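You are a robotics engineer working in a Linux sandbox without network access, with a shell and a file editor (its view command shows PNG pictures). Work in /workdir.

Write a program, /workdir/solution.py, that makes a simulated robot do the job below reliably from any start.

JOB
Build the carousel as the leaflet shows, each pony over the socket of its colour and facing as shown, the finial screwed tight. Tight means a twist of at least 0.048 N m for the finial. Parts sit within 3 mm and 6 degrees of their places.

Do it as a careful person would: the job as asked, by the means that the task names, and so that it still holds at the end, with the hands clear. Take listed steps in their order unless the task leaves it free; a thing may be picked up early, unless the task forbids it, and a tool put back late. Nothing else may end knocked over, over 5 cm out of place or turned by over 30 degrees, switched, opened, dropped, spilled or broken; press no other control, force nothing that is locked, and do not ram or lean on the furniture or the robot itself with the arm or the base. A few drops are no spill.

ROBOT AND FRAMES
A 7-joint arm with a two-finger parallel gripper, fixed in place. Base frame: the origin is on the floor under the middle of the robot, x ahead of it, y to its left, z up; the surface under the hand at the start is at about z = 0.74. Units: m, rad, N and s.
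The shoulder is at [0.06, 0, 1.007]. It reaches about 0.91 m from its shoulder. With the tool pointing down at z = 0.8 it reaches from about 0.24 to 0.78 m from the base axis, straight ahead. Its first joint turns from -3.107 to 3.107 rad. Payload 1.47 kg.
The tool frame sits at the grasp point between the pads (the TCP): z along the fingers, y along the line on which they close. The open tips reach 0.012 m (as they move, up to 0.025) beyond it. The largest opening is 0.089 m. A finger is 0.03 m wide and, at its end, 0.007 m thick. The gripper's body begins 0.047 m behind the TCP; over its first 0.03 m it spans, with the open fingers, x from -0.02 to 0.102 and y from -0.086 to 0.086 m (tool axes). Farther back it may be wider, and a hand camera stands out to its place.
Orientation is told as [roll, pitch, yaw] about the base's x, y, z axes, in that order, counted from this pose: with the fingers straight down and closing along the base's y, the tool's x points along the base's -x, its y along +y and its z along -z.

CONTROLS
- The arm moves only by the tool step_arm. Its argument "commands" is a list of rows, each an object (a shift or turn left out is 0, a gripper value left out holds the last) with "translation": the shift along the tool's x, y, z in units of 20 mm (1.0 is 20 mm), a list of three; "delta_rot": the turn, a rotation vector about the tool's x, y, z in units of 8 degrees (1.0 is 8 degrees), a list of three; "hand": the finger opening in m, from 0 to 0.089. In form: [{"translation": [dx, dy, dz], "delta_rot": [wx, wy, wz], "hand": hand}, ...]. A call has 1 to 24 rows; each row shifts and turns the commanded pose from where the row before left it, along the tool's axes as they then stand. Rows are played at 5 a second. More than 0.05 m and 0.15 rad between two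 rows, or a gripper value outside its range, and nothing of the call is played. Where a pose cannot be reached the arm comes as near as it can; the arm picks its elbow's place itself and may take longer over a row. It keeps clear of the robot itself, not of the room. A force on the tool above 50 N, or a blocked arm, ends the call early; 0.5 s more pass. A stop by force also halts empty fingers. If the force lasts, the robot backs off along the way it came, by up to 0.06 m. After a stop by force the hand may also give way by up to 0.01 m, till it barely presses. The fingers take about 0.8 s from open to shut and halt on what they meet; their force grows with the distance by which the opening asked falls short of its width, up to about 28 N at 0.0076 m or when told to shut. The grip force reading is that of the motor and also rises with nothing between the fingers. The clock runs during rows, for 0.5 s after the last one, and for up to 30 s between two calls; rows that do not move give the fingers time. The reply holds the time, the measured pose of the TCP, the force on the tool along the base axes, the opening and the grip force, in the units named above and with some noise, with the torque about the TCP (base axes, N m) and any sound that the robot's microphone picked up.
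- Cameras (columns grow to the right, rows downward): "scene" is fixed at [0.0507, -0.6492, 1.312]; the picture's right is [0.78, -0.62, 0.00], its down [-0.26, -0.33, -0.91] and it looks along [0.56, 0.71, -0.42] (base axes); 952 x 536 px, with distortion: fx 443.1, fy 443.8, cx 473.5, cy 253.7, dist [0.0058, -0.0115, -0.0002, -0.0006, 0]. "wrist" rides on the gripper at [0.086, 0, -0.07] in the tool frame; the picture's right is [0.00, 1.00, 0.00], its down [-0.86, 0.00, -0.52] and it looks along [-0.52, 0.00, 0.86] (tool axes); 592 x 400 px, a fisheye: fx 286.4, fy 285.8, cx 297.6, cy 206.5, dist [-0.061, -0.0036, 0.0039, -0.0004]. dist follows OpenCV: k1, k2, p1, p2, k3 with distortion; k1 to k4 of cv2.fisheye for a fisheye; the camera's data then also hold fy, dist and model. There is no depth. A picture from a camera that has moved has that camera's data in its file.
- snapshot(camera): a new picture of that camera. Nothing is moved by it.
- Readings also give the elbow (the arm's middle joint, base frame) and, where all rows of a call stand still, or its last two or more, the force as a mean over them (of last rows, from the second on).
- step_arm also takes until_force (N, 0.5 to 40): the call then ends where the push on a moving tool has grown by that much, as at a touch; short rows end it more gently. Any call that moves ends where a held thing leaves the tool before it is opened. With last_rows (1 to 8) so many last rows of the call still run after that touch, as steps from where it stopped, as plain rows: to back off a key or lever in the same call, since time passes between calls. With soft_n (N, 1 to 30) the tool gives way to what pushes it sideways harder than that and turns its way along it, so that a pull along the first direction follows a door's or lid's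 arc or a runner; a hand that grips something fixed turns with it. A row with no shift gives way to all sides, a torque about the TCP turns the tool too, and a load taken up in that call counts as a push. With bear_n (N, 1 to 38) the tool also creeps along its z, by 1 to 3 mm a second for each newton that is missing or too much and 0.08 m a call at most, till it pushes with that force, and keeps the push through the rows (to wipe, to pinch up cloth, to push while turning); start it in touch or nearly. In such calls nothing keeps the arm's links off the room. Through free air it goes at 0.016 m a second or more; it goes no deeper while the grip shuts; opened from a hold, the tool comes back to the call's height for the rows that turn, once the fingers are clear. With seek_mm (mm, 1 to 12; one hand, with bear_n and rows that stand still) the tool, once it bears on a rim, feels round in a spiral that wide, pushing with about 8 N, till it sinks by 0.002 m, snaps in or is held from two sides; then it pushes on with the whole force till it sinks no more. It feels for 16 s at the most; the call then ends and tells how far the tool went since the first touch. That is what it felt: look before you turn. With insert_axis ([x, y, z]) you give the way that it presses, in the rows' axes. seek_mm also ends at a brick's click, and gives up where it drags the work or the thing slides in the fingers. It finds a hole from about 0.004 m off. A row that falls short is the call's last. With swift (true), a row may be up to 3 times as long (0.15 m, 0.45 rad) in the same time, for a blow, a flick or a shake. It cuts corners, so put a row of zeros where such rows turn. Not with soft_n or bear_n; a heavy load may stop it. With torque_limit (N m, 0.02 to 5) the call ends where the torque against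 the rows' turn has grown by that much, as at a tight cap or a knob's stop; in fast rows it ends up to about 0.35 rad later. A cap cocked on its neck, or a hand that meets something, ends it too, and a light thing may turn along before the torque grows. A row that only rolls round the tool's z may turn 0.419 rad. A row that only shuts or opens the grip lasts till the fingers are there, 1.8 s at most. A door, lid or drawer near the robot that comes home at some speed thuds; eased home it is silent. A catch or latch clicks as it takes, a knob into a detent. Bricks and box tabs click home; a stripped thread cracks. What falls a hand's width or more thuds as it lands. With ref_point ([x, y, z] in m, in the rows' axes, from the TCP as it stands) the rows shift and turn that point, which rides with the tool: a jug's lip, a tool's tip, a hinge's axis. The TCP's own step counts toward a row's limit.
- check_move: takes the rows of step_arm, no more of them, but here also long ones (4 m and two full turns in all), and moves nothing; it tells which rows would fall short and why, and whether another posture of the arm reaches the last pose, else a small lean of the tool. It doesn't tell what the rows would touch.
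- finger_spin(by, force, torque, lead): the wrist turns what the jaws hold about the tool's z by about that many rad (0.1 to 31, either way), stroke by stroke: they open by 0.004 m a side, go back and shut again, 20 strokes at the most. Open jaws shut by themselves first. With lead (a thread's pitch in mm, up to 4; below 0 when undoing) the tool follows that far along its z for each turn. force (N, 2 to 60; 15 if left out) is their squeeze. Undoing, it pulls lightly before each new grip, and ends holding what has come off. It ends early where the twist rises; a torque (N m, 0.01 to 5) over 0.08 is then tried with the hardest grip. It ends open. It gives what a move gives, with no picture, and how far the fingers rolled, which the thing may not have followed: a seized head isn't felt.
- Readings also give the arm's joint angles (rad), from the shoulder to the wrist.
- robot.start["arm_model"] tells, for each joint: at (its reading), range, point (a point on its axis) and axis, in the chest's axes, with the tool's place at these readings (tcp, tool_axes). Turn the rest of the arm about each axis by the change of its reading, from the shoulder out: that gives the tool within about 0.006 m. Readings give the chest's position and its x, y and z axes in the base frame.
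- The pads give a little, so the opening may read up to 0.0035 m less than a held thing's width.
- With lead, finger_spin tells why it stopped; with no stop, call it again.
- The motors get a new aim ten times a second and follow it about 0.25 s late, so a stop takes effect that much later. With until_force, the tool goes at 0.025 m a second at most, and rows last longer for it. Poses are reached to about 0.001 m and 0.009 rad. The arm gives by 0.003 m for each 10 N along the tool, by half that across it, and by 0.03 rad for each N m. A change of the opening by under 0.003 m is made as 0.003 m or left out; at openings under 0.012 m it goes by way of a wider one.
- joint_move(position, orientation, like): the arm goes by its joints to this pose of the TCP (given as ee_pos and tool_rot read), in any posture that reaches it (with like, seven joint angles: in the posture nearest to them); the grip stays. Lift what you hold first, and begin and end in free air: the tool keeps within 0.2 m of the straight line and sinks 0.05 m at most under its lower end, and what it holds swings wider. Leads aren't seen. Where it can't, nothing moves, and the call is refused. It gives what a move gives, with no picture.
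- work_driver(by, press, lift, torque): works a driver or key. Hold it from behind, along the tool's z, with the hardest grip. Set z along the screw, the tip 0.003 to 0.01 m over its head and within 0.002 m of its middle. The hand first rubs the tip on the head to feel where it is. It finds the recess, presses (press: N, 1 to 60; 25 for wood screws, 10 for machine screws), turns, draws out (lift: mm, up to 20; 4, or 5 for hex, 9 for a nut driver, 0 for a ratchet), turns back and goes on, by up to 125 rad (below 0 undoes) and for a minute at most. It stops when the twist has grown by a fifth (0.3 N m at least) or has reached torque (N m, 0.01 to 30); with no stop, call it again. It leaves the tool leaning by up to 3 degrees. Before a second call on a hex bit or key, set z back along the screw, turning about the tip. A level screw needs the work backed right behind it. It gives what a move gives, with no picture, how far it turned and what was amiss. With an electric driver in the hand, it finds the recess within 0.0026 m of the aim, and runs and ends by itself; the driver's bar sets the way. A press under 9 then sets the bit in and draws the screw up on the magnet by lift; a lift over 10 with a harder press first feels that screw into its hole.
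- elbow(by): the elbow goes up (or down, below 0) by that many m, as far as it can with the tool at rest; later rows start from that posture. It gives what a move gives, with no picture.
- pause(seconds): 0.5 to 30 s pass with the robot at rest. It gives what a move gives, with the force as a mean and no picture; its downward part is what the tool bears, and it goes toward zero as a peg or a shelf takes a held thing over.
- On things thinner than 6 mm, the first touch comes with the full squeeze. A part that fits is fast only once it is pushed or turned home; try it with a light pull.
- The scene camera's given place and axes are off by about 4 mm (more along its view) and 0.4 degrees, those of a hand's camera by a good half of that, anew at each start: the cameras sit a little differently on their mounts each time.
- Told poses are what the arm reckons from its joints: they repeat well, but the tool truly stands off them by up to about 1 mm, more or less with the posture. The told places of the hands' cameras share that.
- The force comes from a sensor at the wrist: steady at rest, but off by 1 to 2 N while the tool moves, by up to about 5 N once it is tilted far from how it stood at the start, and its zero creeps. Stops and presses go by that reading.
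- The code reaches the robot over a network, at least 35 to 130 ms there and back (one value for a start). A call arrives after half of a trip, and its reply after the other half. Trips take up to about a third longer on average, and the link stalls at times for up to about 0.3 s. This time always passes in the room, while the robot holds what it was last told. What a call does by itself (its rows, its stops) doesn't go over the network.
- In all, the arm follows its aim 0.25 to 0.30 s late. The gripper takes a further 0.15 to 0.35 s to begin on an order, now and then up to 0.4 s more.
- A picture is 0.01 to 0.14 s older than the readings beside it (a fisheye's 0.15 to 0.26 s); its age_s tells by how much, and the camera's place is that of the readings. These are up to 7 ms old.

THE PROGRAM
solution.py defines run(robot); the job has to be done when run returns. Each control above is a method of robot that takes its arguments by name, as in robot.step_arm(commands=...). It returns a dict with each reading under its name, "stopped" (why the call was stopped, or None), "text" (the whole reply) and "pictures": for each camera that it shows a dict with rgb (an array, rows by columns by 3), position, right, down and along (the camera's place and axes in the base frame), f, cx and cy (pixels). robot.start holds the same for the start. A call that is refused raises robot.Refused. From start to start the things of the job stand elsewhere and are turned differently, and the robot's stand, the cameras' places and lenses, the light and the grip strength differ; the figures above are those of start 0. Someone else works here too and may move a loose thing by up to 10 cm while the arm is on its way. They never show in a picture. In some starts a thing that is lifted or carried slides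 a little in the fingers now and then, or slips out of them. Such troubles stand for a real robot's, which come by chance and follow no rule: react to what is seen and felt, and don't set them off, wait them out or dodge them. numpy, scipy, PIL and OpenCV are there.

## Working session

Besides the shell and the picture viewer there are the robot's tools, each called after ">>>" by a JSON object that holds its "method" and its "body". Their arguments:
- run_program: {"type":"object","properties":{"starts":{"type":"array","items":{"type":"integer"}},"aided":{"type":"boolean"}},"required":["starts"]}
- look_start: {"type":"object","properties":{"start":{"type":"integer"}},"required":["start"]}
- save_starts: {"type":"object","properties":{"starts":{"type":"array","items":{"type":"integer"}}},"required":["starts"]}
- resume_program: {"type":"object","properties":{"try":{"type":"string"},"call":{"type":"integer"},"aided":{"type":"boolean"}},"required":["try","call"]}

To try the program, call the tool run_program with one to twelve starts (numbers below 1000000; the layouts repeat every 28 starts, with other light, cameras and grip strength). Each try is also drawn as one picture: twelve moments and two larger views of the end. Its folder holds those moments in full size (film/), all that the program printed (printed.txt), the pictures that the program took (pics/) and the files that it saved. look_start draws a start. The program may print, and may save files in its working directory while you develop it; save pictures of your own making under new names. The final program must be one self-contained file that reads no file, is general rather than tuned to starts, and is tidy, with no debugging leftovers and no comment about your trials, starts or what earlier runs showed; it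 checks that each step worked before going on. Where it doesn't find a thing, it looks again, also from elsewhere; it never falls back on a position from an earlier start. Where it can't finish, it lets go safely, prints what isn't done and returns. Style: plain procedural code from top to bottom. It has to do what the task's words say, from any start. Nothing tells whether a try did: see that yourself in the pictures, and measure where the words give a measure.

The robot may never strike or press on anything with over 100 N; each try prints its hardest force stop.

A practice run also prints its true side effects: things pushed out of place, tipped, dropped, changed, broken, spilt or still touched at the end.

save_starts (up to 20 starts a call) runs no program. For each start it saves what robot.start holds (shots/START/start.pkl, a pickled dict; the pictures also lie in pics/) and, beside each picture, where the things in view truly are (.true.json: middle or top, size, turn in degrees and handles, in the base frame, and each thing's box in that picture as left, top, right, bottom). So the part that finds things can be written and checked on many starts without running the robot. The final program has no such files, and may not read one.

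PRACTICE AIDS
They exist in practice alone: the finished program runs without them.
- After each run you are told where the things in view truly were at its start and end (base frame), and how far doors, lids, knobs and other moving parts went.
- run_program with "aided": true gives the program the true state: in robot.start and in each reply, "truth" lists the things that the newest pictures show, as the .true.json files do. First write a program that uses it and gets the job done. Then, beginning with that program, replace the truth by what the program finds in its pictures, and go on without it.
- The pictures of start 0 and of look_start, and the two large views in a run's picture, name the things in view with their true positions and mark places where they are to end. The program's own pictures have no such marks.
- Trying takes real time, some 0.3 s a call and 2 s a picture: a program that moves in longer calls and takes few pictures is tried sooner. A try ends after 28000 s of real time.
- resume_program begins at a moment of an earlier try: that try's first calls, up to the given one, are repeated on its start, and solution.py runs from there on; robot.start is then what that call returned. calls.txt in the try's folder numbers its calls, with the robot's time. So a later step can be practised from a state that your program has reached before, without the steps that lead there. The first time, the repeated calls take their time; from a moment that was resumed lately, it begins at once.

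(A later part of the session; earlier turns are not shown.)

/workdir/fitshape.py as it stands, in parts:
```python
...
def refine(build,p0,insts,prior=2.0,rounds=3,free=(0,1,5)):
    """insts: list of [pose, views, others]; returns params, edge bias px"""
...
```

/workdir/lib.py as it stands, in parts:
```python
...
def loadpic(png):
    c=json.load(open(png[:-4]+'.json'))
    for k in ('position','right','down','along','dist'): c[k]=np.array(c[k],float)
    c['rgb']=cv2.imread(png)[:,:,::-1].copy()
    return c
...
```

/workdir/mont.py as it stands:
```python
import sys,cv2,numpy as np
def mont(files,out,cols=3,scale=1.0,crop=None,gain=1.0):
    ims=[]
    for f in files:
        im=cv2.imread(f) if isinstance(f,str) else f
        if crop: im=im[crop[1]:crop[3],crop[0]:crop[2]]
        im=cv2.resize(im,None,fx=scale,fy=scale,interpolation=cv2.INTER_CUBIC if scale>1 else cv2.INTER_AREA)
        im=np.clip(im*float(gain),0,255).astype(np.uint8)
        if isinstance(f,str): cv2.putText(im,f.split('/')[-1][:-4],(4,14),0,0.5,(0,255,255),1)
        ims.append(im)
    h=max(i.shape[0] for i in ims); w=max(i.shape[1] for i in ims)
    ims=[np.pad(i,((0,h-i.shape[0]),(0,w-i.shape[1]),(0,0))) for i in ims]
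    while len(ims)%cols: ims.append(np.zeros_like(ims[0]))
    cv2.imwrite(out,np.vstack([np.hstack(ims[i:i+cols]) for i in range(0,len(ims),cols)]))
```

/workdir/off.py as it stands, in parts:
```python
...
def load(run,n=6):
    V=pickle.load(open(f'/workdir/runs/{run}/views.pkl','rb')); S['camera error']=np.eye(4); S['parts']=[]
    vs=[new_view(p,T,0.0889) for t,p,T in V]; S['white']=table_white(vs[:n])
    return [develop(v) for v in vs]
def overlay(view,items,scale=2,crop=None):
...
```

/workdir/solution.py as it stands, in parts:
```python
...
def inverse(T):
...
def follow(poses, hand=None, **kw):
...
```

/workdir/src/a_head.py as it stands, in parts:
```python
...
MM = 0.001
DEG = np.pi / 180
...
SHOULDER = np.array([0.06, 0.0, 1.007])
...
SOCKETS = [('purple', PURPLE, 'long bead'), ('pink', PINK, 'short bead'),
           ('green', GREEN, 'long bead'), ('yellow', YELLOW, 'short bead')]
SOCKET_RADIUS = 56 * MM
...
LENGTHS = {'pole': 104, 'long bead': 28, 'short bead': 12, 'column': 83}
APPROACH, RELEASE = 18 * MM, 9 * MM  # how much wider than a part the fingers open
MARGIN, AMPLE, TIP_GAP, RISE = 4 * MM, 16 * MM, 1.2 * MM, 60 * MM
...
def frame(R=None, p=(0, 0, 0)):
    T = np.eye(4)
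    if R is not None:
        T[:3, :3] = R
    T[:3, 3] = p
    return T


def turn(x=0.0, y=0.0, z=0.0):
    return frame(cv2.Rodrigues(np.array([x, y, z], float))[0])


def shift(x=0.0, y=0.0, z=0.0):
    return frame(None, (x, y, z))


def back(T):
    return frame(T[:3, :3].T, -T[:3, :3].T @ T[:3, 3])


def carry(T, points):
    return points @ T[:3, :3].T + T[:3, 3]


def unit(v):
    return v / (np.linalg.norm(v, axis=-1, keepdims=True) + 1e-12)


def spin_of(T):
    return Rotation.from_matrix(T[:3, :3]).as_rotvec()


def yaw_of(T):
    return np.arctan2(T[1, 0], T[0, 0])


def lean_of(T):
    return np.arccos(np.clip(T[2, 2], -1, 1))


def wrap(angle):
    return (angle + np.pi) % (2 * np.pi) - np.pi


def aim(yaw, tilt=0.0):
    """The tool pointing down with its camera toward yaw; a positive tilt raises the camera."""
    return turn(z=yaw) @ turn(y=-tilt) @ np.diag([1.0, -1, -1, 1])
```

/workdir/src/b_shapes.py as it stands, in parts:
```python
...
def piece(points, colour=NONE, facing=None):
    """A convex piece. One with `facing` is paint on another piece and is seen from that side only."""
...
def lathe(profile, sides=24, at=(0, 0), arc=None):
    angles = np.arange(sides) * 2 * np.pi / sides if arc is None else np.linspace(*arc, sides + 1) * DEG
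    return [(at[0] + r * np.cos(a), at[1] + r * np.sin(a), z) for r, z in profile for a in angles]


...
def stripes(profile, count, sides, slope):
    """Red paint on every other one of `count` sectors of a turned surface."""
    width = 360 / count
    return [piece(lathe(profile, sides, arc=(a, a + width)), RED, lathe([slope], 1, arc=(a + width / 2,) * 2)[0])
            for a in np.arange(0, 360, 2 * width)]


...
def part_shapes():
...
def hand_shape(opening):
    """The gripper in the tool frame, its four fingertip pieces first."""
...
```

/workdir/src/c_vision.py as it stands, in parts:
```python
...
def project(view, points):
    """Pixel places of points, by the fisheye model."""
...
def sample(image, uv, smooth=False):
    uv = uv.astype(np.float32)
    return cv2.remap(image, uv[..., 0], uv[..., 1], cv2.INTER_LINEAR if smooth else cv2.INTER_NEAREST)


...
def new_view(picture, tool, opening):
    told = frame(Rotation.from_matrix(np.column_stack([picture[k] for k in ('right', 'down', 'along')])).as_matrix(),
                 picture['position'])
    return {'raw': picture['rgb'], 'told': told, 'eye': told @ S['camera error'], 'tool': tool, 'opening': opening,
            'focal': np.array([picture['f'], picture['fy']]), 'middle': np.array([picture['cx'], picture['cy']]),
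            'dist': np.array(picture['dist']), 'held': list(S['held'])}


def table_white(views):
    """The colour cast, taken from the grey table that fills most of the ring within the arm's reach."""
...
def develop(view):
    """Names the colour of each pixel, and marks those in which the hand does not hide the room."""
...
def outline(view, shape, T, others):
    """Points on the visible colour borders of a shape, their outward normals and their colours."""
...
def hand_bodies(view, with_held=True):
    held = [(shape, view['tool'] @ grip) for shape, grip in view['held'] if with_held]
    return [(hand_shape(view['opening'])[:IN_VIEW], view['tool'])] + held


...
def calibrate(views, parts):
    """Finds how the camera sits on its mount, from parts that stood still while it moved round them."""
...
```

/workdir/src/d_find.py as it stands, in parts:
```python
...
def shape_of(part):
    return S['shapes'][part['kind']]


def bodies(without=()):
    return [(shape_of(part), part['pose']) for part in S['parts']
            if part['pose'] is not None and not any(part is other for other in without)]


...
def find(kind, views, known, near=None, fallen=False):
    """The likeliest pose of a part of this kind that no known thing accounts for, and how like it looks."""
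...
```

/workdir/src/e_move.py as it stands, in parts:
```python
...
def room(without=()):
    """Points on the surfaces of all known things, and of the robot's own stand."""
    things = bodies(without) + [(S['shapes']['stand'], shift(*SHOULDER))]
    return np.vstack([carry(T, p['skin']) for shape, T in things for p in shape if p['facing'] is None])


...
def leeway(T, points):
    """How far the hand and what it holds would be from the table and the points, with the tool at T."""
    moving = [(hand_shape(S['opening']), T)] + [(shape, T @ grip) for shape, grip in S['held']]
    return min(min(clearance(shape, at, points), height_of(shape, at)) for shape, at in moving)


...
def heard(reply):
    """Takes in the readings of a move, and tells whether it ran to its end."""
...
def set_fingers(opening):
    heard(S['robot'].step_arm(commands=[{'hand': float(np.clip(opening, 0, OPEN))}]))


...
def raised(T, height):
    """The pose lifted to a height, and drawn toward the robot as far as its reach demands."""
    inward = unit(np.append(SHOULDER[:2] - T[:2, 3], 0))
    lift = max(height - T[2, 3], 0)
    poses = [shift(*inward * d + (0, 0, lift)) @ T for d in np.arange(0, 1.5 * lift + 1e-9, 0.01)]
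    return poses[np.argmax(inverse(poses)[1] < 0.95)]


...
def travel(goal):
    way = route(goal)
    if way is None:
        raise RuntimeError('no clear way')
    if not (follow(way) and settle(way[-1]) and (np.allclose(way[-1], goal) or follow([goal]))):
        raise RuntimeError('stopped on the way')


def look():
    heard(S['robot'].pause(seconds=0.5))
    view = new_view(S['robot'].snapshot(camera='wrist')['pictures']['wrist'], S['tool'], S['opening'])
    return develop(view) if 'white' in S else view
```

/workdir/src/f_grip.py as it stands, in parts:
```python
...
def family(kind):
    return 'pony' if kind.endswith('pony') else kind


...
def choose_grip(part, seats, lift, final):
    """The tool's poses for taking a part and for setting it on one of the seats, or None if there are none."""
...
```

```bash
cd /workdir && cat > src/g_job.py <<'E'


# ---------------------------------------------------------------- looking round

def parts_of(kind):
    return [part for part in S['parts'] if part['kind'] == kind]


def viewpoint(point, distance, yaw, tilts=(0, 15, -15, 30)):
    """A clear tool pose from which the camera sees the point, on about this side of it."""
    points = room()
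    for turned, tilt, more in sorted(product(np.arange(-180, 180, 20), tilts, (0, 0.04, 0.08, 0.14)),
                                     key=lambda c: abs(c[0]) + abs(c[1]) + 400 * c[2]):
        T = shift(*point) @ aim(yaw + turned * DEG, tilt * DEG) @ shift(*-(CAMERA + (distance + more) * SIGHT))
        if inverse([T])[1][0] < 0.9 and leeway(T, points) > 0.02:
            return T
    raise RuntimeError('no place to look from')


def bearing(point):
    return np.arctan2(point[1], point[0] - SHOULDER[0])


def survey():
    views = []
    for azimuth in np.arange(-45, 106, 30) * DEG:
        travel(shift(SHOULDER[0], 0, 1.06) @ turn(z=azimuth) @ shift(0.48) @ aim(-90 * DEG, 12 * DEG))
        views.append(look())
    return views


def take_stock():
    follow([raised(S['aim'], 1.06)])
    views = survey()
    S['white'] = table_white(views)
    views = [develop(view) for view in views]
    for kind in STOCK:
        T, score = find(kind, views, bodies())
        S['parts'].append({'kind': kind, 'pose': T if score > 0.35 else None})
    rack = parts_of('full rack')[0]
    rack['kind'] = 'rack'
    S['parts'] += [{'kind': 'pole', 'pose': rack['pose'] @ shift(x * MM, 0, 5 * MM)} for x in (-66, -22, 22, 66)]
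    for kind, distance, yaws in (('deck', 0.2, (130, 0, -130)), ('foot', 0.3, (-135, -45, 45, 135))):
        middle = parts_of(kind)[0]['pose'][:3, 3]
        for yaw in yaws:
            travel(viewpoint(middle, distance, bearing(middle) + yaw * DEG))
            views.append(look())
    calibrate(views, [parts_of(kind)[0] for kind in ('foot', 'deck', 'roof')])
    for part in S['parts']:
        measure(part, views[:6])


def measure(part, views, slack=None):
    if slack is None:
        slack = [0.02, 0.02, 0.3 * MM, 0, 0, 0 if part['kind'] in ROUND else 0.3]
    T, share, count = fit(views, shape_of(part), part['pose'], slack, bodies(without=[part]))
    if share > 0.45 and count > 15:
        part['pose'] = T
    return share > 0.45 and count > 15


# ---------------------------------------------------------------- assembling

def seat_of(kind, socket):
    """Where a part sits when it is mounted, and how far above that it first meets the rod, socket or pole."""
    if socket is None:
        return parts_of('foot')[0]['pose'] @ shift(z=ON_ROD[kind] * MM), (ROD_TOP - ON_ROD[kind]) * MM
    base = parts_of('deck')[0]['pose'] @ turn(z=socket * 90 * DEG) @ shift(SOCKET_RADIUS) @ turn(z=90 * DEG)
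    if kind == 'pole':
        return base @ shift(z=SOCKET_FLOOR * MM), (SOCKET_TOP - SOCKET_FLOOR) * MM
    rest = SOCKET_TOP + (LENGTHS[SOCKETS[socket][2]] if kind.endswith('pony') else 0)
    return base @ shift(z=(rest - 13 * kind.endswith('pony')) * MM), (SOCKET_FLOOR + LENGTHS['pole'] - rest) * MM


def check_hold(part, view, slack):
    shape, grip = S['held'][0]
    T = view['tool'] @ grip
    across = unit(np.cross(view['tool'][:3, 1], T[:3, 2]))
    axes = np.column_stack([across, np.cross(T[:3, 2], across), T[:3, 2]])
    spin = 0.1 if part['kind'] in ('deck', 'column', 'roof') else 0.005
    T, share, count = fit([view], shape, T, [slack, 0.5 * MM, slack, 0.005, slack / 0.03, spin], bodies(),
                          axes=axes, in_hand=True)
    S['held'] = [(shape, back(view['tool']) @ T)]
    return share


def pick(part, plan):
    set_fingers(plan['width'] + APPROACH)
    travel(shift(z=RISE) @ plan['take'])
    if not measure(part, [look()]):
        raise RuntimeError('not where it was')
    take = part['pose'] @ back(plan['pose']) @ plan['take']
    follow([shift(z=0.04) @ take])
    if not follow([take], 5 * MM, until_force=6):
        raise RuntimeError('met something')
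    set_fingers(0)
    if abs(S['opening'] - plan['width'] + MM) > 4 * MM:
        raise RuntimeError('missed')
    S['held'] = [(shape_of(part), back(S['tool']) @ part['pose'])]
    part['pose'] = None
    check_hold(part, look(), 0.5 * MM)
    follow([shift(z=0.02) @ take], 5 * MM)
    follow([shift(z=RISE) @ take])


def tool_for(seat, plan, kind):
    """The tool pose near the planned one that puts the held part on the seat."""
    grip = S['held'][0][1]
    if family(kind) != 'pony':
        seat = seat @ turn(z=yaw_of(back(seat) @ plan['goal'] @ grip))
    return seat @ back(grip)


def mount(kind, socket):
    part = next(part for part in parts_of(kind) if 'socket' not in part)
    seat, depth = seat_of(kind, socket)
    plan = choose_grip(part, [seat], depth + HOVER, True)
    if plan is None:
        raise RuntimeError('no grip')
    part['pose'] = plan['pose']
    pick(part, plan)
    travel(shift(z=depth + HOVER) @ tool_for(seat, plan, kind))
    view = look()
    check_hold(part, view, 2 * MM)
    measure(parts_of('foot' if socket is None else 'deck')[0], [view])
    seat, depth = seat_of(kind, socket)
    goal = tool_for(seat, plan, kind)
    follow([shift(z=depth + 4 * MM) @ goal])
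    if follow([shift(z=max(depth - 10 * MM, 0)) @ goal], 1.5 * MM, until_force=5):
        if follow([shift(z=4 * MM) @ goal], 5 * MM, until_force=8):
            follow([shift(z=-2 * MM) @ goal], 1 * MM, until_force=4)
    heard(S['robot'].pause(seconds=0.5))
    look()
    part['pose'], part['socket'] = S['tool'] @ S['held'][0][1], socket
    if kind == 'finial':
        return
    set_fingers(plan['width'] + RELEASE)
    S['held'] = []
    follow([shift(z=depth + HOVER + 0.03) @ goal], 0.02)
    look()


def run(robot):
    S.update({'robot': robot, 'hands': {}, 'held': [], 'parts': [], 'shapes': part_shapes(), 'camera error': np.eye(4)})
    heard(robot.start)
    S['aim'] = S['tool']
    take_stock()
    for kind, socket in STEPS:
        mount(kind, socket)
E
python3 - <<'E'
s=open('/workdir/src/a_head.py').read()
s=s.replace("S = {}\n",'''HOVER = 14 * MM
CAMERA, SIGHT = np.array([0.086, 0, -0.07]), np.array([-0.35, 0, 0.937])
ROUND = ('foot', 'ring', 'pole', 'long bead', 'short bead', 'finial')
ON_ROD, ROD_TOP = {'ring': 18, 'deck': 26, 'column': 60, 'roof': 143, 'finial': 193}, 201
SOCKET_FLOOR, SOCKET_TOP = 7, 19
STOCK = (['foot', 'roof', 'deck', 'leaflet', 'full rack', 'column'] + [name + ' pony' for name, _, _ in SOCKETS]
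         + ['finial'] + [bead for _, _, bead in SOCKETS] + ['ring'])
STEPS = ([('ring', None), ('deck', None)] + [('pole', i) for i in range(4)]
         + [(bead, i) for i, (_, _, bead) in enumerate(SOCKETS)]
         + [(name + ' pony', i) for i, (name, _, _) in enumerate(SOCKETS)]
         + [('column', None), ('roof', None), ('finial', None)])

S = {}
''')
open('/workdir/src/a_head.py','w').write(s)
E
cat > src/z_dev.py <<'E'


# ================================================================ DEV
import pickle, time, traceback, os
LOG = None; VIEWS = []; TRUTH = {}
def log(*a):
    print(*a, file=LOG); LOG.flush()
def f1(v, k=1000, n=1): return '(' + ' '.join('%.*f' % (n, x * k) for x in np.ravel(v)) + ')'
class Spy:
    def __init__(s, r): s.r = r; s.start = r.start; s.n = 0
    def __getattr__(s, name):
        def call(**kw):
            s.n += 1
            r = getattr(s.r, name)(**kw)
            if r.get('truth') is not None and name == 'snapshot': TRUTH['now'] = r['truth']
            if name not in ('snapshot', 'check_move') and (r.get('stopped') or 'until_force' in kw or 'bear_n' in kw or name in ('finger_spin',) or VERBOSE):
                T = frame(Rotation.from_euler('xyz', r['tool_rot']).as_matrix() * [-1, 1, -1], r['ee_pos'])
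                log('  #%d' % s.n, name[:4], len(kw.get('commands', [])), kw.get('until_force', ''), 'z %.4f' % T[2, 3], 'e', f1(T[:3, 3] - S['aim'][:3, 3]), 'F', f1(r['ft_force'], 1), 'w %.1f' % (r['grip_width'] * 1000), (r.get('stopped') or '')[:110])
            if name == 'finger_spin': log(r['text'][:600])
            for line in r['text'].splitlines():
                if 'sound' in line.lower() or 'thud' in line: log('  #%d SOUND' % s.n, line[:100])
            return r
        return call
VERBOSE = False
def near_truth(kind, T):
    c = np.vstack([p['points'] for p in S['shapes'][kind]]); c = carry(T, (c.min(0) + c.max(0)) / 2)
    o = [t for t in TRUTH.get('now', []) if kind.split()[-1] in t['name']]
    if not o: return ''
    t = min(o, key=lambda t: np.linalg.norm(t['centre'] - c))
    return 'err' + f1(c - t['centre']) + ' tilt %s/%.1f' % (t['tilt'], lean_of(T) / DEG) + (' dyaw %.0f' % (wrap(yaw_of(T) - t['yaw'] * DEG) / DEG) if 'pony' in kind else '')
def wrapfn(name, after=None, before=None):
    f = globals()[name]
    def g(*a, **k):
        c = before(*a, **k) if before else None
        r = f(*a, **k)
        if after: after(r, c, *a, **k)
        return r
    globals()[name] = g
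LAST = {}
def _look(v, c):
    VIEWS.append({**{k: v[k] for k in ('raw', 'told', 'tool', 'opening', 'focal', 'middle', 'dist')}, 'n': S['robot'].n, 'step': LAST.get('step'),
                  'grip': [g for _, g in S['held']], 'parts': [dict(p) for p in S['parts']], 'truth': TRUTH.get('now'), 'cam': S['camera error']})
wrapfn('look', _look)
wrapfn('fit', lambda r, c, *a, **k: LAST.update(fit=r))
wrapfn('measure', lambda r, c, part, views, *a, **k: len(views) < 4 and log('  #%d measure' % S['robot'].n, part['kind'], r, '%.2f %d' % LAST['fit'][1:], 'd', f1(LAST['fit'][0][:3, 3] - c[:3, 3]), '%.1f' % (wrap(yaw_of(LAST['fit'][0]) - yaw_of(c)) / DEG), near_truth(part['kind'], LAST['fit'][0])), lambda part, *a, **k: part['pose'])
wrapfn('check_hold', lambda r, c, part, view, *a: log('  #%d hold' % S['robot'].n, '%.2f %d' % LAST['fit'][1:], 'd', f1(S['held'][0][1][:3, 3] - c[:3, 3]), f1(spin_of(S['held'][0][1] @ back(c)), 1 / DEG), 'w %.1f' % (S['opening'] * 1000), near_truth(part['kind'], view['tool'] @ S['held'][0][1])), lambda *a: S['held'][0][1])
wrapfn('choose_grip', lambda r, c, part, *a: log('  plan', 'none' if r is None else 'tilt %.0f org %s j7 %s' % (np.arcsin(r['goal'][2, 0]) / DEG, f1((back(r['take']) @ r['pose'])[:3, 3], n=0), f1(inverse([r['take'], r['goal']])[0][:, 6], 1)), '%.1fs' % (time.time() - c)), lambda *a: time.time())
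wrapfn('calibrate', lambda *a: log('cam', f1(S['camera error'][:3, 3]), f1(spin_of(S['camera error']))))
wrapfn('find', lambda r, c, kind, *a, **k: LAST.get('step') is None and LAST.setdefault('stock', []).append('%s %.2f' % (kind[:7], r[1])))
wrapfn('take_stock', lambda *a: log(' | '.join(LAST['stock'])))
def _mount(kind, socket):
    LAST['step'] = (kind, socket); log('STEP', kind, socket, '#%d' % S['robot'].n, 't=%.0f real=%.0f' % (S['now']['clock'], time.time() - LAST['t0']))
    pickle.dump({k: S[k] for k in ('parts', 'camera error', 'white', 'aim')}, open('state_%d.pkl' % S['robot'].n, 'wb'))
wrapfn('mount', None, _mount)
_run = run
def run(robot):
    global LOG
    LOG = open('log.txt', 'w'); LAST['t0'] = time.time()
    try:
        _run(Spy(robot))
        if 'extra' in globals(): extra()
    except Exception:
        log(traceback.format_exc()[-500:])
    log('END t=%.0f real=%.0f' % (S['now']['clock'], time.time() - LAST['t0']))
    for v in VIEWS: v['raw'] = cv2.imencode('.png', v['raw'])[1] if KEEP else None
    pickle.dump((VIEWS, S.get('white')), open('views.pkl', 'wb'))
KEEP = True
E
cat > build.sh <<'E'
#!/bin/bash
cd /workdir
cat src/[a-h]_*.py > final.py
if [ "$1" = final ]; then cp final.py solution.py; else cat final.py src/z_dev.py $1 > solution.py; fi
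python3 -m py_compile solution.py && wc -l solution.py
E
chmod +x build.sh; echo "STEPS = STEPS[:4]" > x.py; ./build.sh x.py
```

```text
1060 solution.py
```

>>> {"method": "run_program", "body": {"starts": [0], "aided": true}}

```text
start 0: the program ran to its end; ended at 265 s after 166 calls; force stops 0; side effects: none; picture: runs/008_start0/film.png
truly, at the start (base frame, m): carousel foot middle [0.475, -0.046, 0.84], turned 177.0 degrees; bearing ring middle [0.643, 0.067, 0.744], turned 26.0 degrees; carousel deck middle [0.656, 0.293, 0.757], turned 166.0 degrees; carousel pole middle [0.582, -0.204, 0.797], turned -97.0 degrees; short bead middle [0.467, -0.373, 0.746], turned 71.0 degrees; wooden pony middle [0.324, -0.283, 0.768], turned 97.0 degrees; carousel pole middle [0.577, -0.247, 0.797], turned -97.0 degrees; long bead middle [0.644, -0.204, 0.754], turned -9.0 degrees; wooden pony middle [0.616, -0.084, 0.768], turned -61.0 degrees; carousel pole middle [0.571, -0.291, 0.797], turned -97.0 degrees; short bead middle [0.395, -0.327, 0.746], turned 172.0 degrees; wooden pony middle [0.297, -0.126, 0.768], turned 118.0 degrees; carousel pole middle [0.566, -0.335, 0.797], turned -97.0 degrees; long bead middle [0.271, -0.273, 0.754], turned -180.0 degrees; wooden pony middle [0.707, -0.388, 0.768], turned 44.0 degrees; striped column middle [0.512, 0.252, 0.781], turned -144.0 degrees
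truly, at the end (base frame, m):
```

```bash
cd /workdir && cat $(ls -d runs/* | tail -1)/log.txt
```

```text
cam (1.9 -1.3 -1.8) (-2.2 1.8 -1.8)
foot 0.96 | roof 0.76 | deck 0.80 | leaflet 0.65 | full ra 0.64 | column 0.65 | purple  0.85 | pink po 0.89 | green p 0.87 | yellow  0.79 | finial 0.74 | long be 0.76 | short b 0.86 | long be 0.67 | short b 0.79 | ring 0.62
STEP ring None #54 t=93 real=60
  plan tilt -40 org (12 0 25) j7 (0.9 -0.1) 0.8s
  #61 measure ring True 0.94 93 d (0.8 -1.0 -0.1) -0.0 err(0.3 -1.6 -0.1) tilt 0/0.0
  #63 step 8 6 z 0.7673 e (-0.2 -0.2 0.5) F (-0.3 0.6 0.0) w 56.2 
  #66 hold 0.00 0 d (-0.0 0.0 0.0) (0.0 0.0 0.0) w 36.7 err(-0.7 -2.5 -0.1) tilt 0/0.0
  #73 hold 0.00 0 d (-0.0 0.0 0.0) (0.0 -0.0 0.0) w 36.7 err(3.0 0.1 -0.3) tilt 0/0.2
  #73 measure foot True 1.00 51 d (-1.6 0.3 -0.0) -0.0 err(-1.3 -0.3 0.8) tilt 0/0.0
  #75 step 10 5 z 0.9695 e (0.0 -0.0 9.6) F (-0.3 0.6 0.5) w 36.7 stopped in row 6: the force on the tool changed by as much as was asked; the commanded pose now lies on the ro
  #79 SOUND heard: thud
STEP deck None #82 t=136 real=92
  plan tilt -45 org (16 0 33) j7 (-1.1 -0.1) 2.8s
  #87 measure deck True 0.75 320 d (-0.4 -1.1 0.8) -0.0 
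  #89 step 9 6 z 0.7760 e (0.0 -0.1 0.4) F (0.1 0.1 0.4) w 49.9 
  #92 hold 0.45 302 d (0.6 0.8 -0.2) (0.4 -0.6 0.4) w 30.4 
  #100 hold 0.41 304 d (1.1 0.2 -0.9) (1.4 0.0 1.4) w 30.4 
  #100 measure foot True 1.00 43 d (0.0 0.1 -0.0) 0.0 
  #102 step 10 5 z 0.9683 e (0.2 0.0 0.0) F (1.0 0.2 -1.2) w 30.4 
  #103 step 24 8 z 0.8516 e (0.2 -0.2 44.3) F (0.6 0.4 -1.2) w 30.4 
  #104 step 9 8 z 0.8074 e (0.2 -0.1 0.1) F (0.7 0.7 -1.6) w 30.4 
  #105 step 6 4 z 0.8010 e (0.1 0.0 -0.3) F (0.6 0.6 -1.3) w 30.4 
STEP pole 0 #112 t=192 real=144
  plan tilt -5 org (8 0 100) j7 (0.5 0.4) 1.7s
  #117 measure pole True 0.97 60 d (0.1 1.0 -0.0) -0.0 
  #119 step 8 6 z 0.8452 e (0.4 0.9 -0.4) F (-0.1 0.2 -0.1) w 26.1 
  #122 hold 0.97 63 d (-0.1 -0.1 0.1) (-0.2 0.1 0.0) w 8.2 
  #129 hold 1.00 80 d (1.1 -0.2 2.9) (-0.0 2.7 0.0) w 8.2 
  #129 measure deck False 0.44 208 d (2.5 -1.1 -0.4) -4.4 
  #131 step 10 5 z 0.8791 e (0.5 0.2 3.1) F (0.1 0.3 0.7) w 8.2 stopped in row 10: the force on the tool changed by as much as was asked; the commanded pose now lies on the r
STEP pole 1 #138 t=228 real=176
  plan tilt -5 org (8 0 100) j7 (0.6 -0.4) 1.6s
  #143 measure pole True 0.73 60 d (0.4 0.7 -0.0) -0.0 
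  #145 step 8 6 z 0.8457 e (-0.4 0.6 0.1) F (0.1 0.3 -0.1) w 25.7 
  #148 hold 0.94 65 d (-0.1 -0.1 0.1) (-0.0 0.2 0.0) w 8.2 
  #155 hold 0.84 98 d (0.9 0.7 4.0) (0.2 3.0 -0.0) w 8.2 
  #155 measure deck True 0.52 204 d (2.6 1.2 -0.6) -4.7 
  #157 step 10 5 z 0.8767 e (-0.4 0.2 -0.3) F (0.0 -0.2 -0.1) w 8.2 
  #158 step 1 8 z 0.8794 e (-0.0 0.1 0.4) F (-0.2 0.3 0.1) w 8.2 
  #159 step 7 4 z 0.8733 e (-0.3 -0.1 0.3) F (-0.2 0.3 0.2) w 8.2 
END t=265 real=209
```

```bash
cd /workdir && sed -n '75,80p' runs/008_start0/calls.txt | cut -c1-400; cat > dv.py <<'E'
exec(open('off.py').read()); exec(open('src/g_job.py').read())
def loadrun(run):
    V,S['white']=pickle.load(open(f'/workdir/runs/{run}/views.pkl','rb')); out={}
    for v in V:
        v['raw']=cv2.imdecode(v['raw'],1); v['eye']=v['told']@V[-1]['cam']; v['held']=[(S['shapes'][v['step'][0]],g) for g in v['grip']]
        out[v['n']]=v
    S['camera error']=V[-1]['cam']
    return out
def use(v):
    S['parts']=[dict(p) for p in v['parts']]; S['held']=list(v['held']); return v if 'labels' in v else develop(v)
def show(v,scale=1,crop=None):
    use(v); im=overlay(v,bodies()+[(s,v['tool']@g) for s,g in v['held']],scale,crop).copy(); cv2.putText(im,str(v['n']),(4,14),0,0.5,(0,255,255),1); return im
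E
python3 - <<'E'
exec(open('/workdir/dv.py').read())
V=loadrun('008_start0'); print(list(V))
mont([show(V[n]) for n in (66,73,77,82,100,112,129,161,166) if n in V],'v/a.png',3,0.8)
for n in (73,77,82,112,129): print(n,[(t['name'][-6:],t['centre'],t['tilt']) for t in V[n]['truth'] or [] if t['name'][-4:] in('foot','ring','deck')])
E
```

```text
75 130.2 s step_arm
76 131.3 s pause
77 132.4 s pause
78 132.6 s snapshot
79 134.1 s step_arm
80 135.3 s step_arm
[5, 9, 13, 17, 21, 25, 30, 34, 38, 42, 46, 50, 54, 61, 66, 73, 78, 82, 87, 92, 100, 108, 112, 117, 122, 129, 134, 138, 143, 148, 155, 162, 166]
73 [('l foot', [0.475, -0.046, 0.84], 0), ('g ring', [0.472, -0.047, 0.96], 0), ('l deck', [0.656, 0.293, 0.757], 0)]Traceback (most recent call last):
  File "<stdin>", line 4, in <module>
KeyError: 77
```

View /workdir/v/a.png

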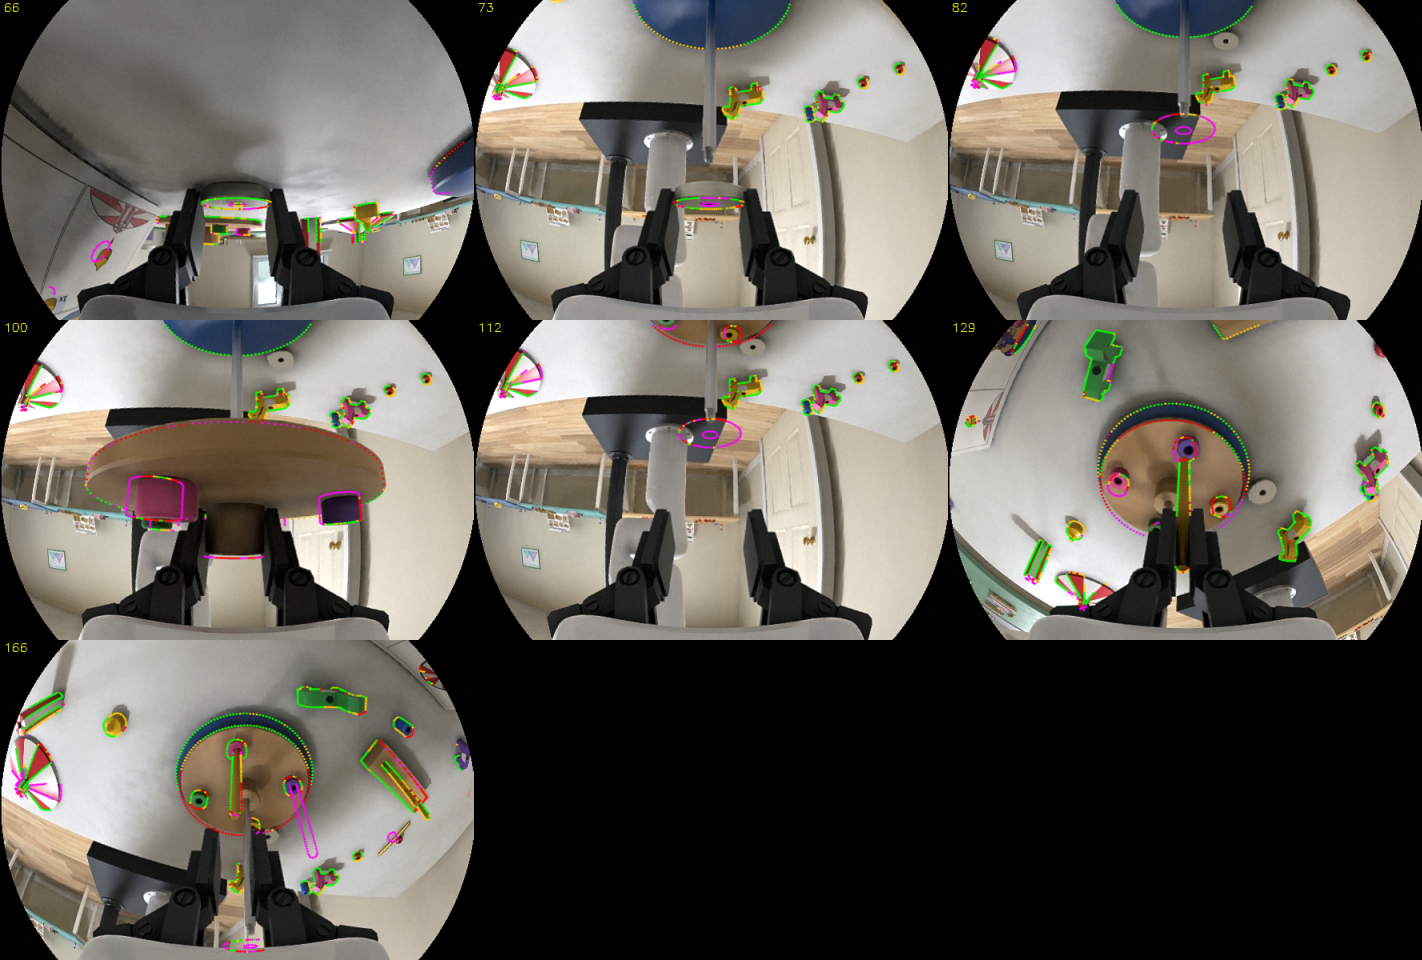

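```bash
cd /workdir && cat > t4.py <<'E'
exec(open('dv.py').read()); exec(open('fitshape.py').read())
V=loadrun('008_start0'); v0=V[61]; use(v0); S['held']=[]
MOUNT=back(v0['tool'])@v0['told']
views=[V[n] for n in V if n<=61]
for f in sorted(glob.glob('runs/005_start0/pics/*wrist.png'))[1:]:
    v=new_view(lib.loadpic(f),np.eye(4),0.0889); v['tool']=v['told']@back(MOUNT); views.append(v)
for v in views: develop(v)
def inst(kind,dmax=0.3):
    out=[]
    for p in parts_of(kind):
        vs=[v for v in views if np.linalg.norm(v['eye'][:3,3]-p['pose'][:3,3])<dmax and len(outline(v,shape_of(p),p['pose'],hand_bodies(v))[0])>15]
        if vs:
            T=fit(vs,shape_of(p),p['pose'],ON_TABLE,bodies([p]))[0]; T[2,3]=TABLE+(.005 if kind=='pole' else 0); out.append([T,vs,bodies([p])])
    return out
def go(name,build,p0,insts,**k):
    t0=time.time(); p,b,m=refine(build,p0,insts,**k); print(name,sum(len(i[1]) for i in insts),'views',np.round(p,1).tolist(),'bias %.2f med %.2f %.0fs'%(b,m,time.time()-t0),flush=True); return p
if __name__=='__main__' and len(sys.argv)>1:
  go('foot',lambda p:[piece(lathe([(p[0],0),(p[0],p[1]),(p[0]-1.5,p[1]+1.5),(16,18)],64),BLUE)],[88,8.5],inst('foot',.42),free=(0,1))
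  go('deck',lambda p:[piece(lathe([(p[0],0),(p[0],p[1])],64),WOOD),piece(lathe([(16,7),(16,34)]),WOOD)]+[piece(lathe([(p[2],p[1]),(p[2],p[3]-.8),(p[2]-.7,p[3])],24,lathe([(p[4],0)],4)[i][:2]),c) for i,(_,c,_) in enumerate(SOCKETS)],[78.5,7,10,19,56],inst('deck'))
  go('long',lambda p:[piece(lathe([(p[0]-1.1,0),(p[0],1.3),(p[0],p[1]-1.3),(p[0]-1.1,p[1])]),BLUE)],[9.5,28],inst('long bead',.35),free=(0,1))
  go('short',lambda p:[piece(lathe([(p[0]-1.1,0),(p[0],1.3),(p[0],p[1]-1.3),(p[0]-1.1,p[1])]),RED)],[9.5,12],inst('short bead',.35),free=(0,1))
  go('column',lambda p:[piece(lathe([(p[0],0),(p[0],p[1])],8))]+stripes([(p[0],0),(p[0],p[1])],8,1,(1,0))+stripes([(p[2],p[1]),(p[0],p[1])],8,1,(0,1)),[15.5,83,5],inst('column',.35))
  go('roof',lambda p:[piece(lathe([(p[0],0),(p[0],p[1]),(p[2],p[3])],48))]+stripes([(p[0],0),(p[0],p[1]),(p[2],p[3])],12,4,(1,3))+[piece(lathe([(p[2],p[3]),(p[2],p[4])],12))]+stripes([(p[2],p[3]),(p[2],p[4])],12,1,(1,0))+stripes([(5,p[4]),(p[2],p[4])],12,1,(0,1)),[84,5,14,30,50],inst('roof',.35),prior=3)
  go('finial',lambda p:[piece(lathe([(p[0],0),(p[0],p[1]),(5,p[2])]),YELLOW),piece(lathe([(5,p[2]),(p[4],p[3]-.5),(1,p[3])],12),YELLOW)],[13.3,14,19,28,2],inst('finial'),free=(0,1))
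  go('rack',lambda p:[piece(box(-p[0],p[0],-p[1],p[1],0,p[2]),WOOD)],[85,21,22],inst('rack',.35),prior=5)
E
python3 t4.py go
```

```text
foot 12 views [88.3, 10.3] bias -0.79 med 0.25 1s
deck 8 views [78.2, 7.5, 10.5, 20.1, 56.2] bias -0.63 med 0.39 4s
long 5 views [9.3, 27.0] bias -0.22 med 0.22 0s
short 8 views [9.3, 10.5] bias -0.16 med 0.28 0s
column 9 views [15.5, 81.4, 5.0] bias -0.15 med 0.34 2s
roof 5 views [81.8, 6.6, 14.0, 29.6, 49.3] bias -0.30 med 0.24 11s
finial 5 views [12.7, 14.1, 21.2, 27.4, 2.0] bias -0.37 med 0.38 1s
rack 4 views [84.8, 21.9, 24.5] bias -0.09 med 0.19 0s
```

```bash
cd /workdir && cat > t5.py <<'E'
exec(open('t4.py').read().split("if __name__")[0])
base={id(v):v['rgb'].copy() for v in views}
for g in (1.5,2.2):
  for v in views: v['rgb']=(150*(base[id(v)]/150)**g).astype(np.float32)
  print('gamma',g)
  go('foot',lambda p:[piece(lathe([(p[0],0),(p[0],p[1]),(p[0]-1.5,p[1]+1.5),(16,18)],64),BLUE)],[88,8.5],inst('foot',.42),free=(0,1))
  go('deck',lambda p:[piece(lathe([(p[0],0),(p[0],p[1])],64),WOOD),piece(lathe([(16,7),(16,34)]),WOOD)]+[piece(lathe([(p[2],p[1]),(p[2],p[3]-.8),(p[2]-.7,p[3])],24,lathe([(p[4],0)],4)[i][:2]),c) for i,(_,c,_) in enumerate(SOCKETS)],[78.5,7,10,19,56],inst('deck'))
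  go('long',lambda p:[piece(lathe([(p[0]-1.1,0),(p[0],1.3),(p[0],p[1]-1.3),(p[0]-1.1,p[1])]),BLUE)],[9.5,28],inst('long bead',.35),free=(0,1))
  go('short',lambda p:[piece(lathe([(p[0]-1.1,0),(p[0],1.3),(p[0],p[1]-1.3),(p[0]-1.1,p[1])]),RED)],[9.5,12],inst('short bead',.35),free=(0,1))
  go('column',lambda p:[piece(lathe([(p[0],0),(p[0],p[1])],8))]+stripes([(p[0],0),(p[0],p[1])],8,1,(1,0))+stripes([(p[2],p[1]),(p[0],p[1])],8,1,(0,1)),[15.5,83,5],inst('column',.35))
for v in views: v['rgb']=base[id(v)]
ims=[]
for kind,w,k in (('deck',.1,2),('foot',.11,1),('long bead',.025,1),('finial',.025,2),('column',.06,1),('roof',.1,1)):
    T,vs,o=max(inst(kind,.3),key=lambda i:-min(np.linalg.norm(v['eye'][:3,3]-i[0][:3,3]) for v in i[1]))
    for v in sorted(vs,key=lambda v:np.linalg.norm(v['eye'][:3,3]-T[:3,3]))[:k]:
        c=carry(T,np.array([0,0,.015 if kind!='column' else .04])); u=project(v,c).astype(int); r=int(286*w/np.linalg.norm(v['eye'][:3,3]-c)); s=max(1,round(200/r))
        ims.append(cv2.resize(overlay(v,[(S['shapes'][kind],T)],s,(max(u[0]-r,0),max(u[1]-r,0),u[0]+r,u[1]+r)),(380,380)))
mont(ims,'v/a.png',4)
E
python3 t5.py
```

```text
gamma 1.5
foot 12 views [88.0, 10.3] bias -0.45 med 0.22 1s
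deck 8 views [77.9, 7.5, 10.2, 20.2, 56.1] bias -0.29 med 0.39 5s
long 5 views [9.2, 27.0] bias -0.07 med 0.24 0s
short 8 views [9.2, 10.6] bias 0.04 med 0.32 0s
column 9 views [15.4, 81.5, 5.2] bias 0.16 med 0.33 2s
gamma 2.2
foot 12 views [87.8, 10.5] bias -0.08 med 0.22 1s
deck 8 views [77.7, 7.6, 9.9, 20.3, 56.2] bias -0.00 med 0.43 4s
long 5 views [9.2, 27.1] bias 0.12 med 0.33 0s
short 8 views [9.2, 10.7] bias 0.32 med 0.41 0s
column 9 views [15.4, 81.4, 5.5] bias 0.45 med 0.37 3s
```

View /workdir/v/a.png

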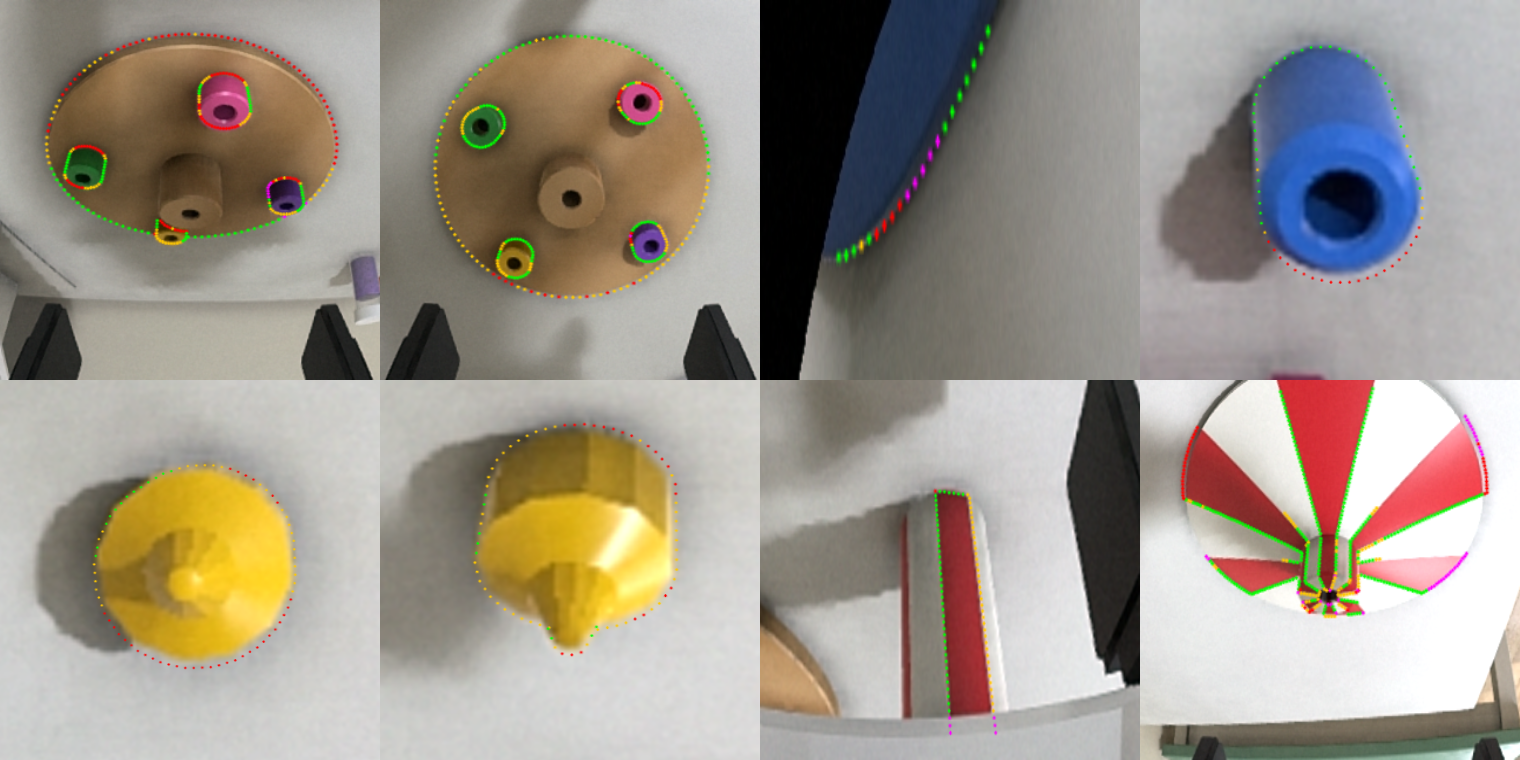

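```bash
cd /workdir && ls runs/006_start0/pics | grep png | tr '\n' ' '; ls v; sed -n 1,30p cs.py | cut -c1-200; sed -n 1,12p runs/006_start0/printed.txt | cut -c1-200
```

```text
000_scene.png 000_wrist.png 054_scene.png 055_wrist.png 058_scene.png 059_wrist.png 062_scene.png 063_wrist.png 066_scene.png 067_wrist.png 070_scene.png 071_wrist.png 074_scene.png 075_wrist.png 078_scene.png 079_wrist.png 082_scene.png 083_wrist.png 090_wrist.png 094_wrist.png 097_wrist.png 101_wrist.png 105_wrist.png 109_wrist.png a.png
b.png
m0.png
m1.png
m2.png
m3.png
m4.png
from lib import *
import matplotlib
```

```bash
cd /workdir && cat > t6.py <<'E'
exec(open('dv.py').read())
V=loadrun('008_start0'); MOUNT=back(V[61]['tool'])@V[61]['told']
ims=[]
for n in (54,58,62,66,70,74,78,82):
    sc=lib.loadpic(f'runs/006_start0/pics/{n:03d}_scene.png'); w=lib.loadpic(f'runs/006_start0/pics/{n+1:03d}_wrist.png')
    T=new_view(w,np.eye(4),0)['told']@back(MOUNT); d=unit(T[:3,3]-sc['position'])@T[:3,:3]
    print(n,d, np.linalg.norm(T[:3,3]-sc['position']).round(2))
    ax=1 if abs(d[1])>abs(d[0]) else 0
    if abs(d[ax])<0.8: continue
    a,b=np.meshgrid(np.arange(-100,130,.5),np.arange(-170,40,.5)); P=np.dstack([a,0*a,b] if ax==1 else [0*a,a,b])*MM
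    im=np.clip(sample(sc['rgb'][:,:,::-1].copy(),lib.project(sc,carry(T,P)),True)*1.3,0,255).astype(np.uint8)
    eye=carry(back(T),sc['position'])
    for p in hand_shape(0.088 if n<70 else 0.03):
        q=p['points']; q=eye+(q-eye)*(eye[ax]/(eye[ax]-q[:,ax]))[:,None]
        cv2.polylines(im,[cv2.convexHull(((q[:,[1-ax,2]]/MM+(100,170))*2).astype(np.int32))],True,(0,255,0),1)
    ims.append(im)
mont(ims[:6],'v/a.png',3)
E
python3 t6.py
```

```text
54 [-0.8 -0.   0.6] 0.48
58 [-0.79  0.    0.61] 0.48
62 [-0.8  -0.    0.61] 0.48
66 [-0.8  0.   0.6] 0.48
70 [-0.01  0.79  0.61] 0.48
74 [0.01 0.79 0.61] 0.48
78 [0.75 0.26 0.61] 0.48
82 [0.75 0.26 0.61] 0.48Traceback (most recent call last):
  File "/workdir/t6.py", line 17, in <module>
    mont(ims[:6],'v/a.png',3)
    ~~~~^^^^^^^^^^^^^^^^^^^^^
  File "/workdir/mont.py", line 11, in mont
    h=max(i.shape[0] for i in ims); w=max(i.shape[1] for i in ims)
ValueError: max() iterable argument is empty
```

View /workdir/v/a.png

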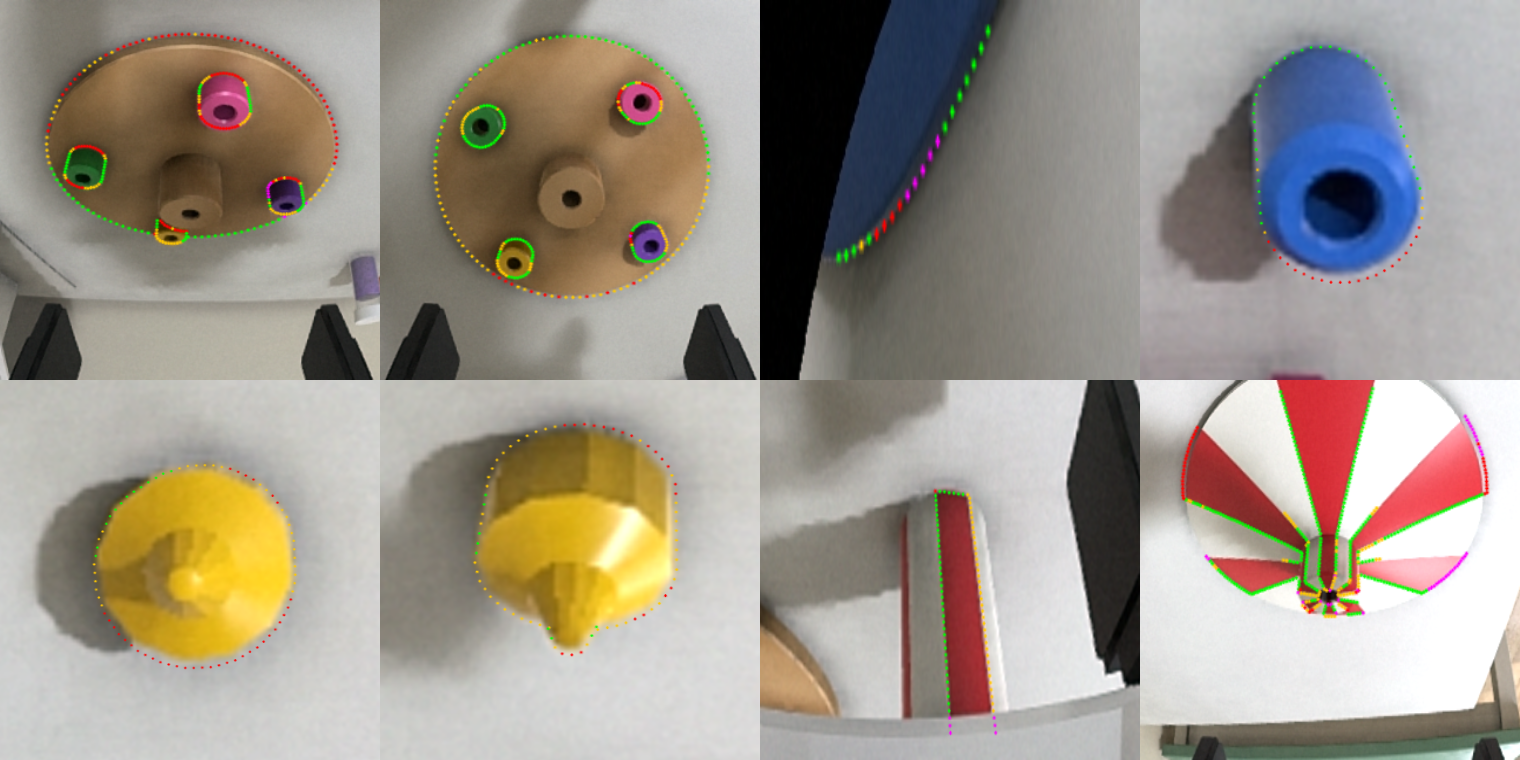

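```bash
cd /workdir && sed -i 's/if abs(d\[ax\])<0.8: continue/if n not in (54,70,78): continue/; s/hand_shape(0.088 if n<70 else 0.03)/hand_shape(0.088)/; /print(n,d/d; s/np.arange(-170,40,.5)/np.arange(-200,40,.5)/; s/(100,170)/(100,200)/' t6.py && python3 t6.py
```

```text
(no output)
```

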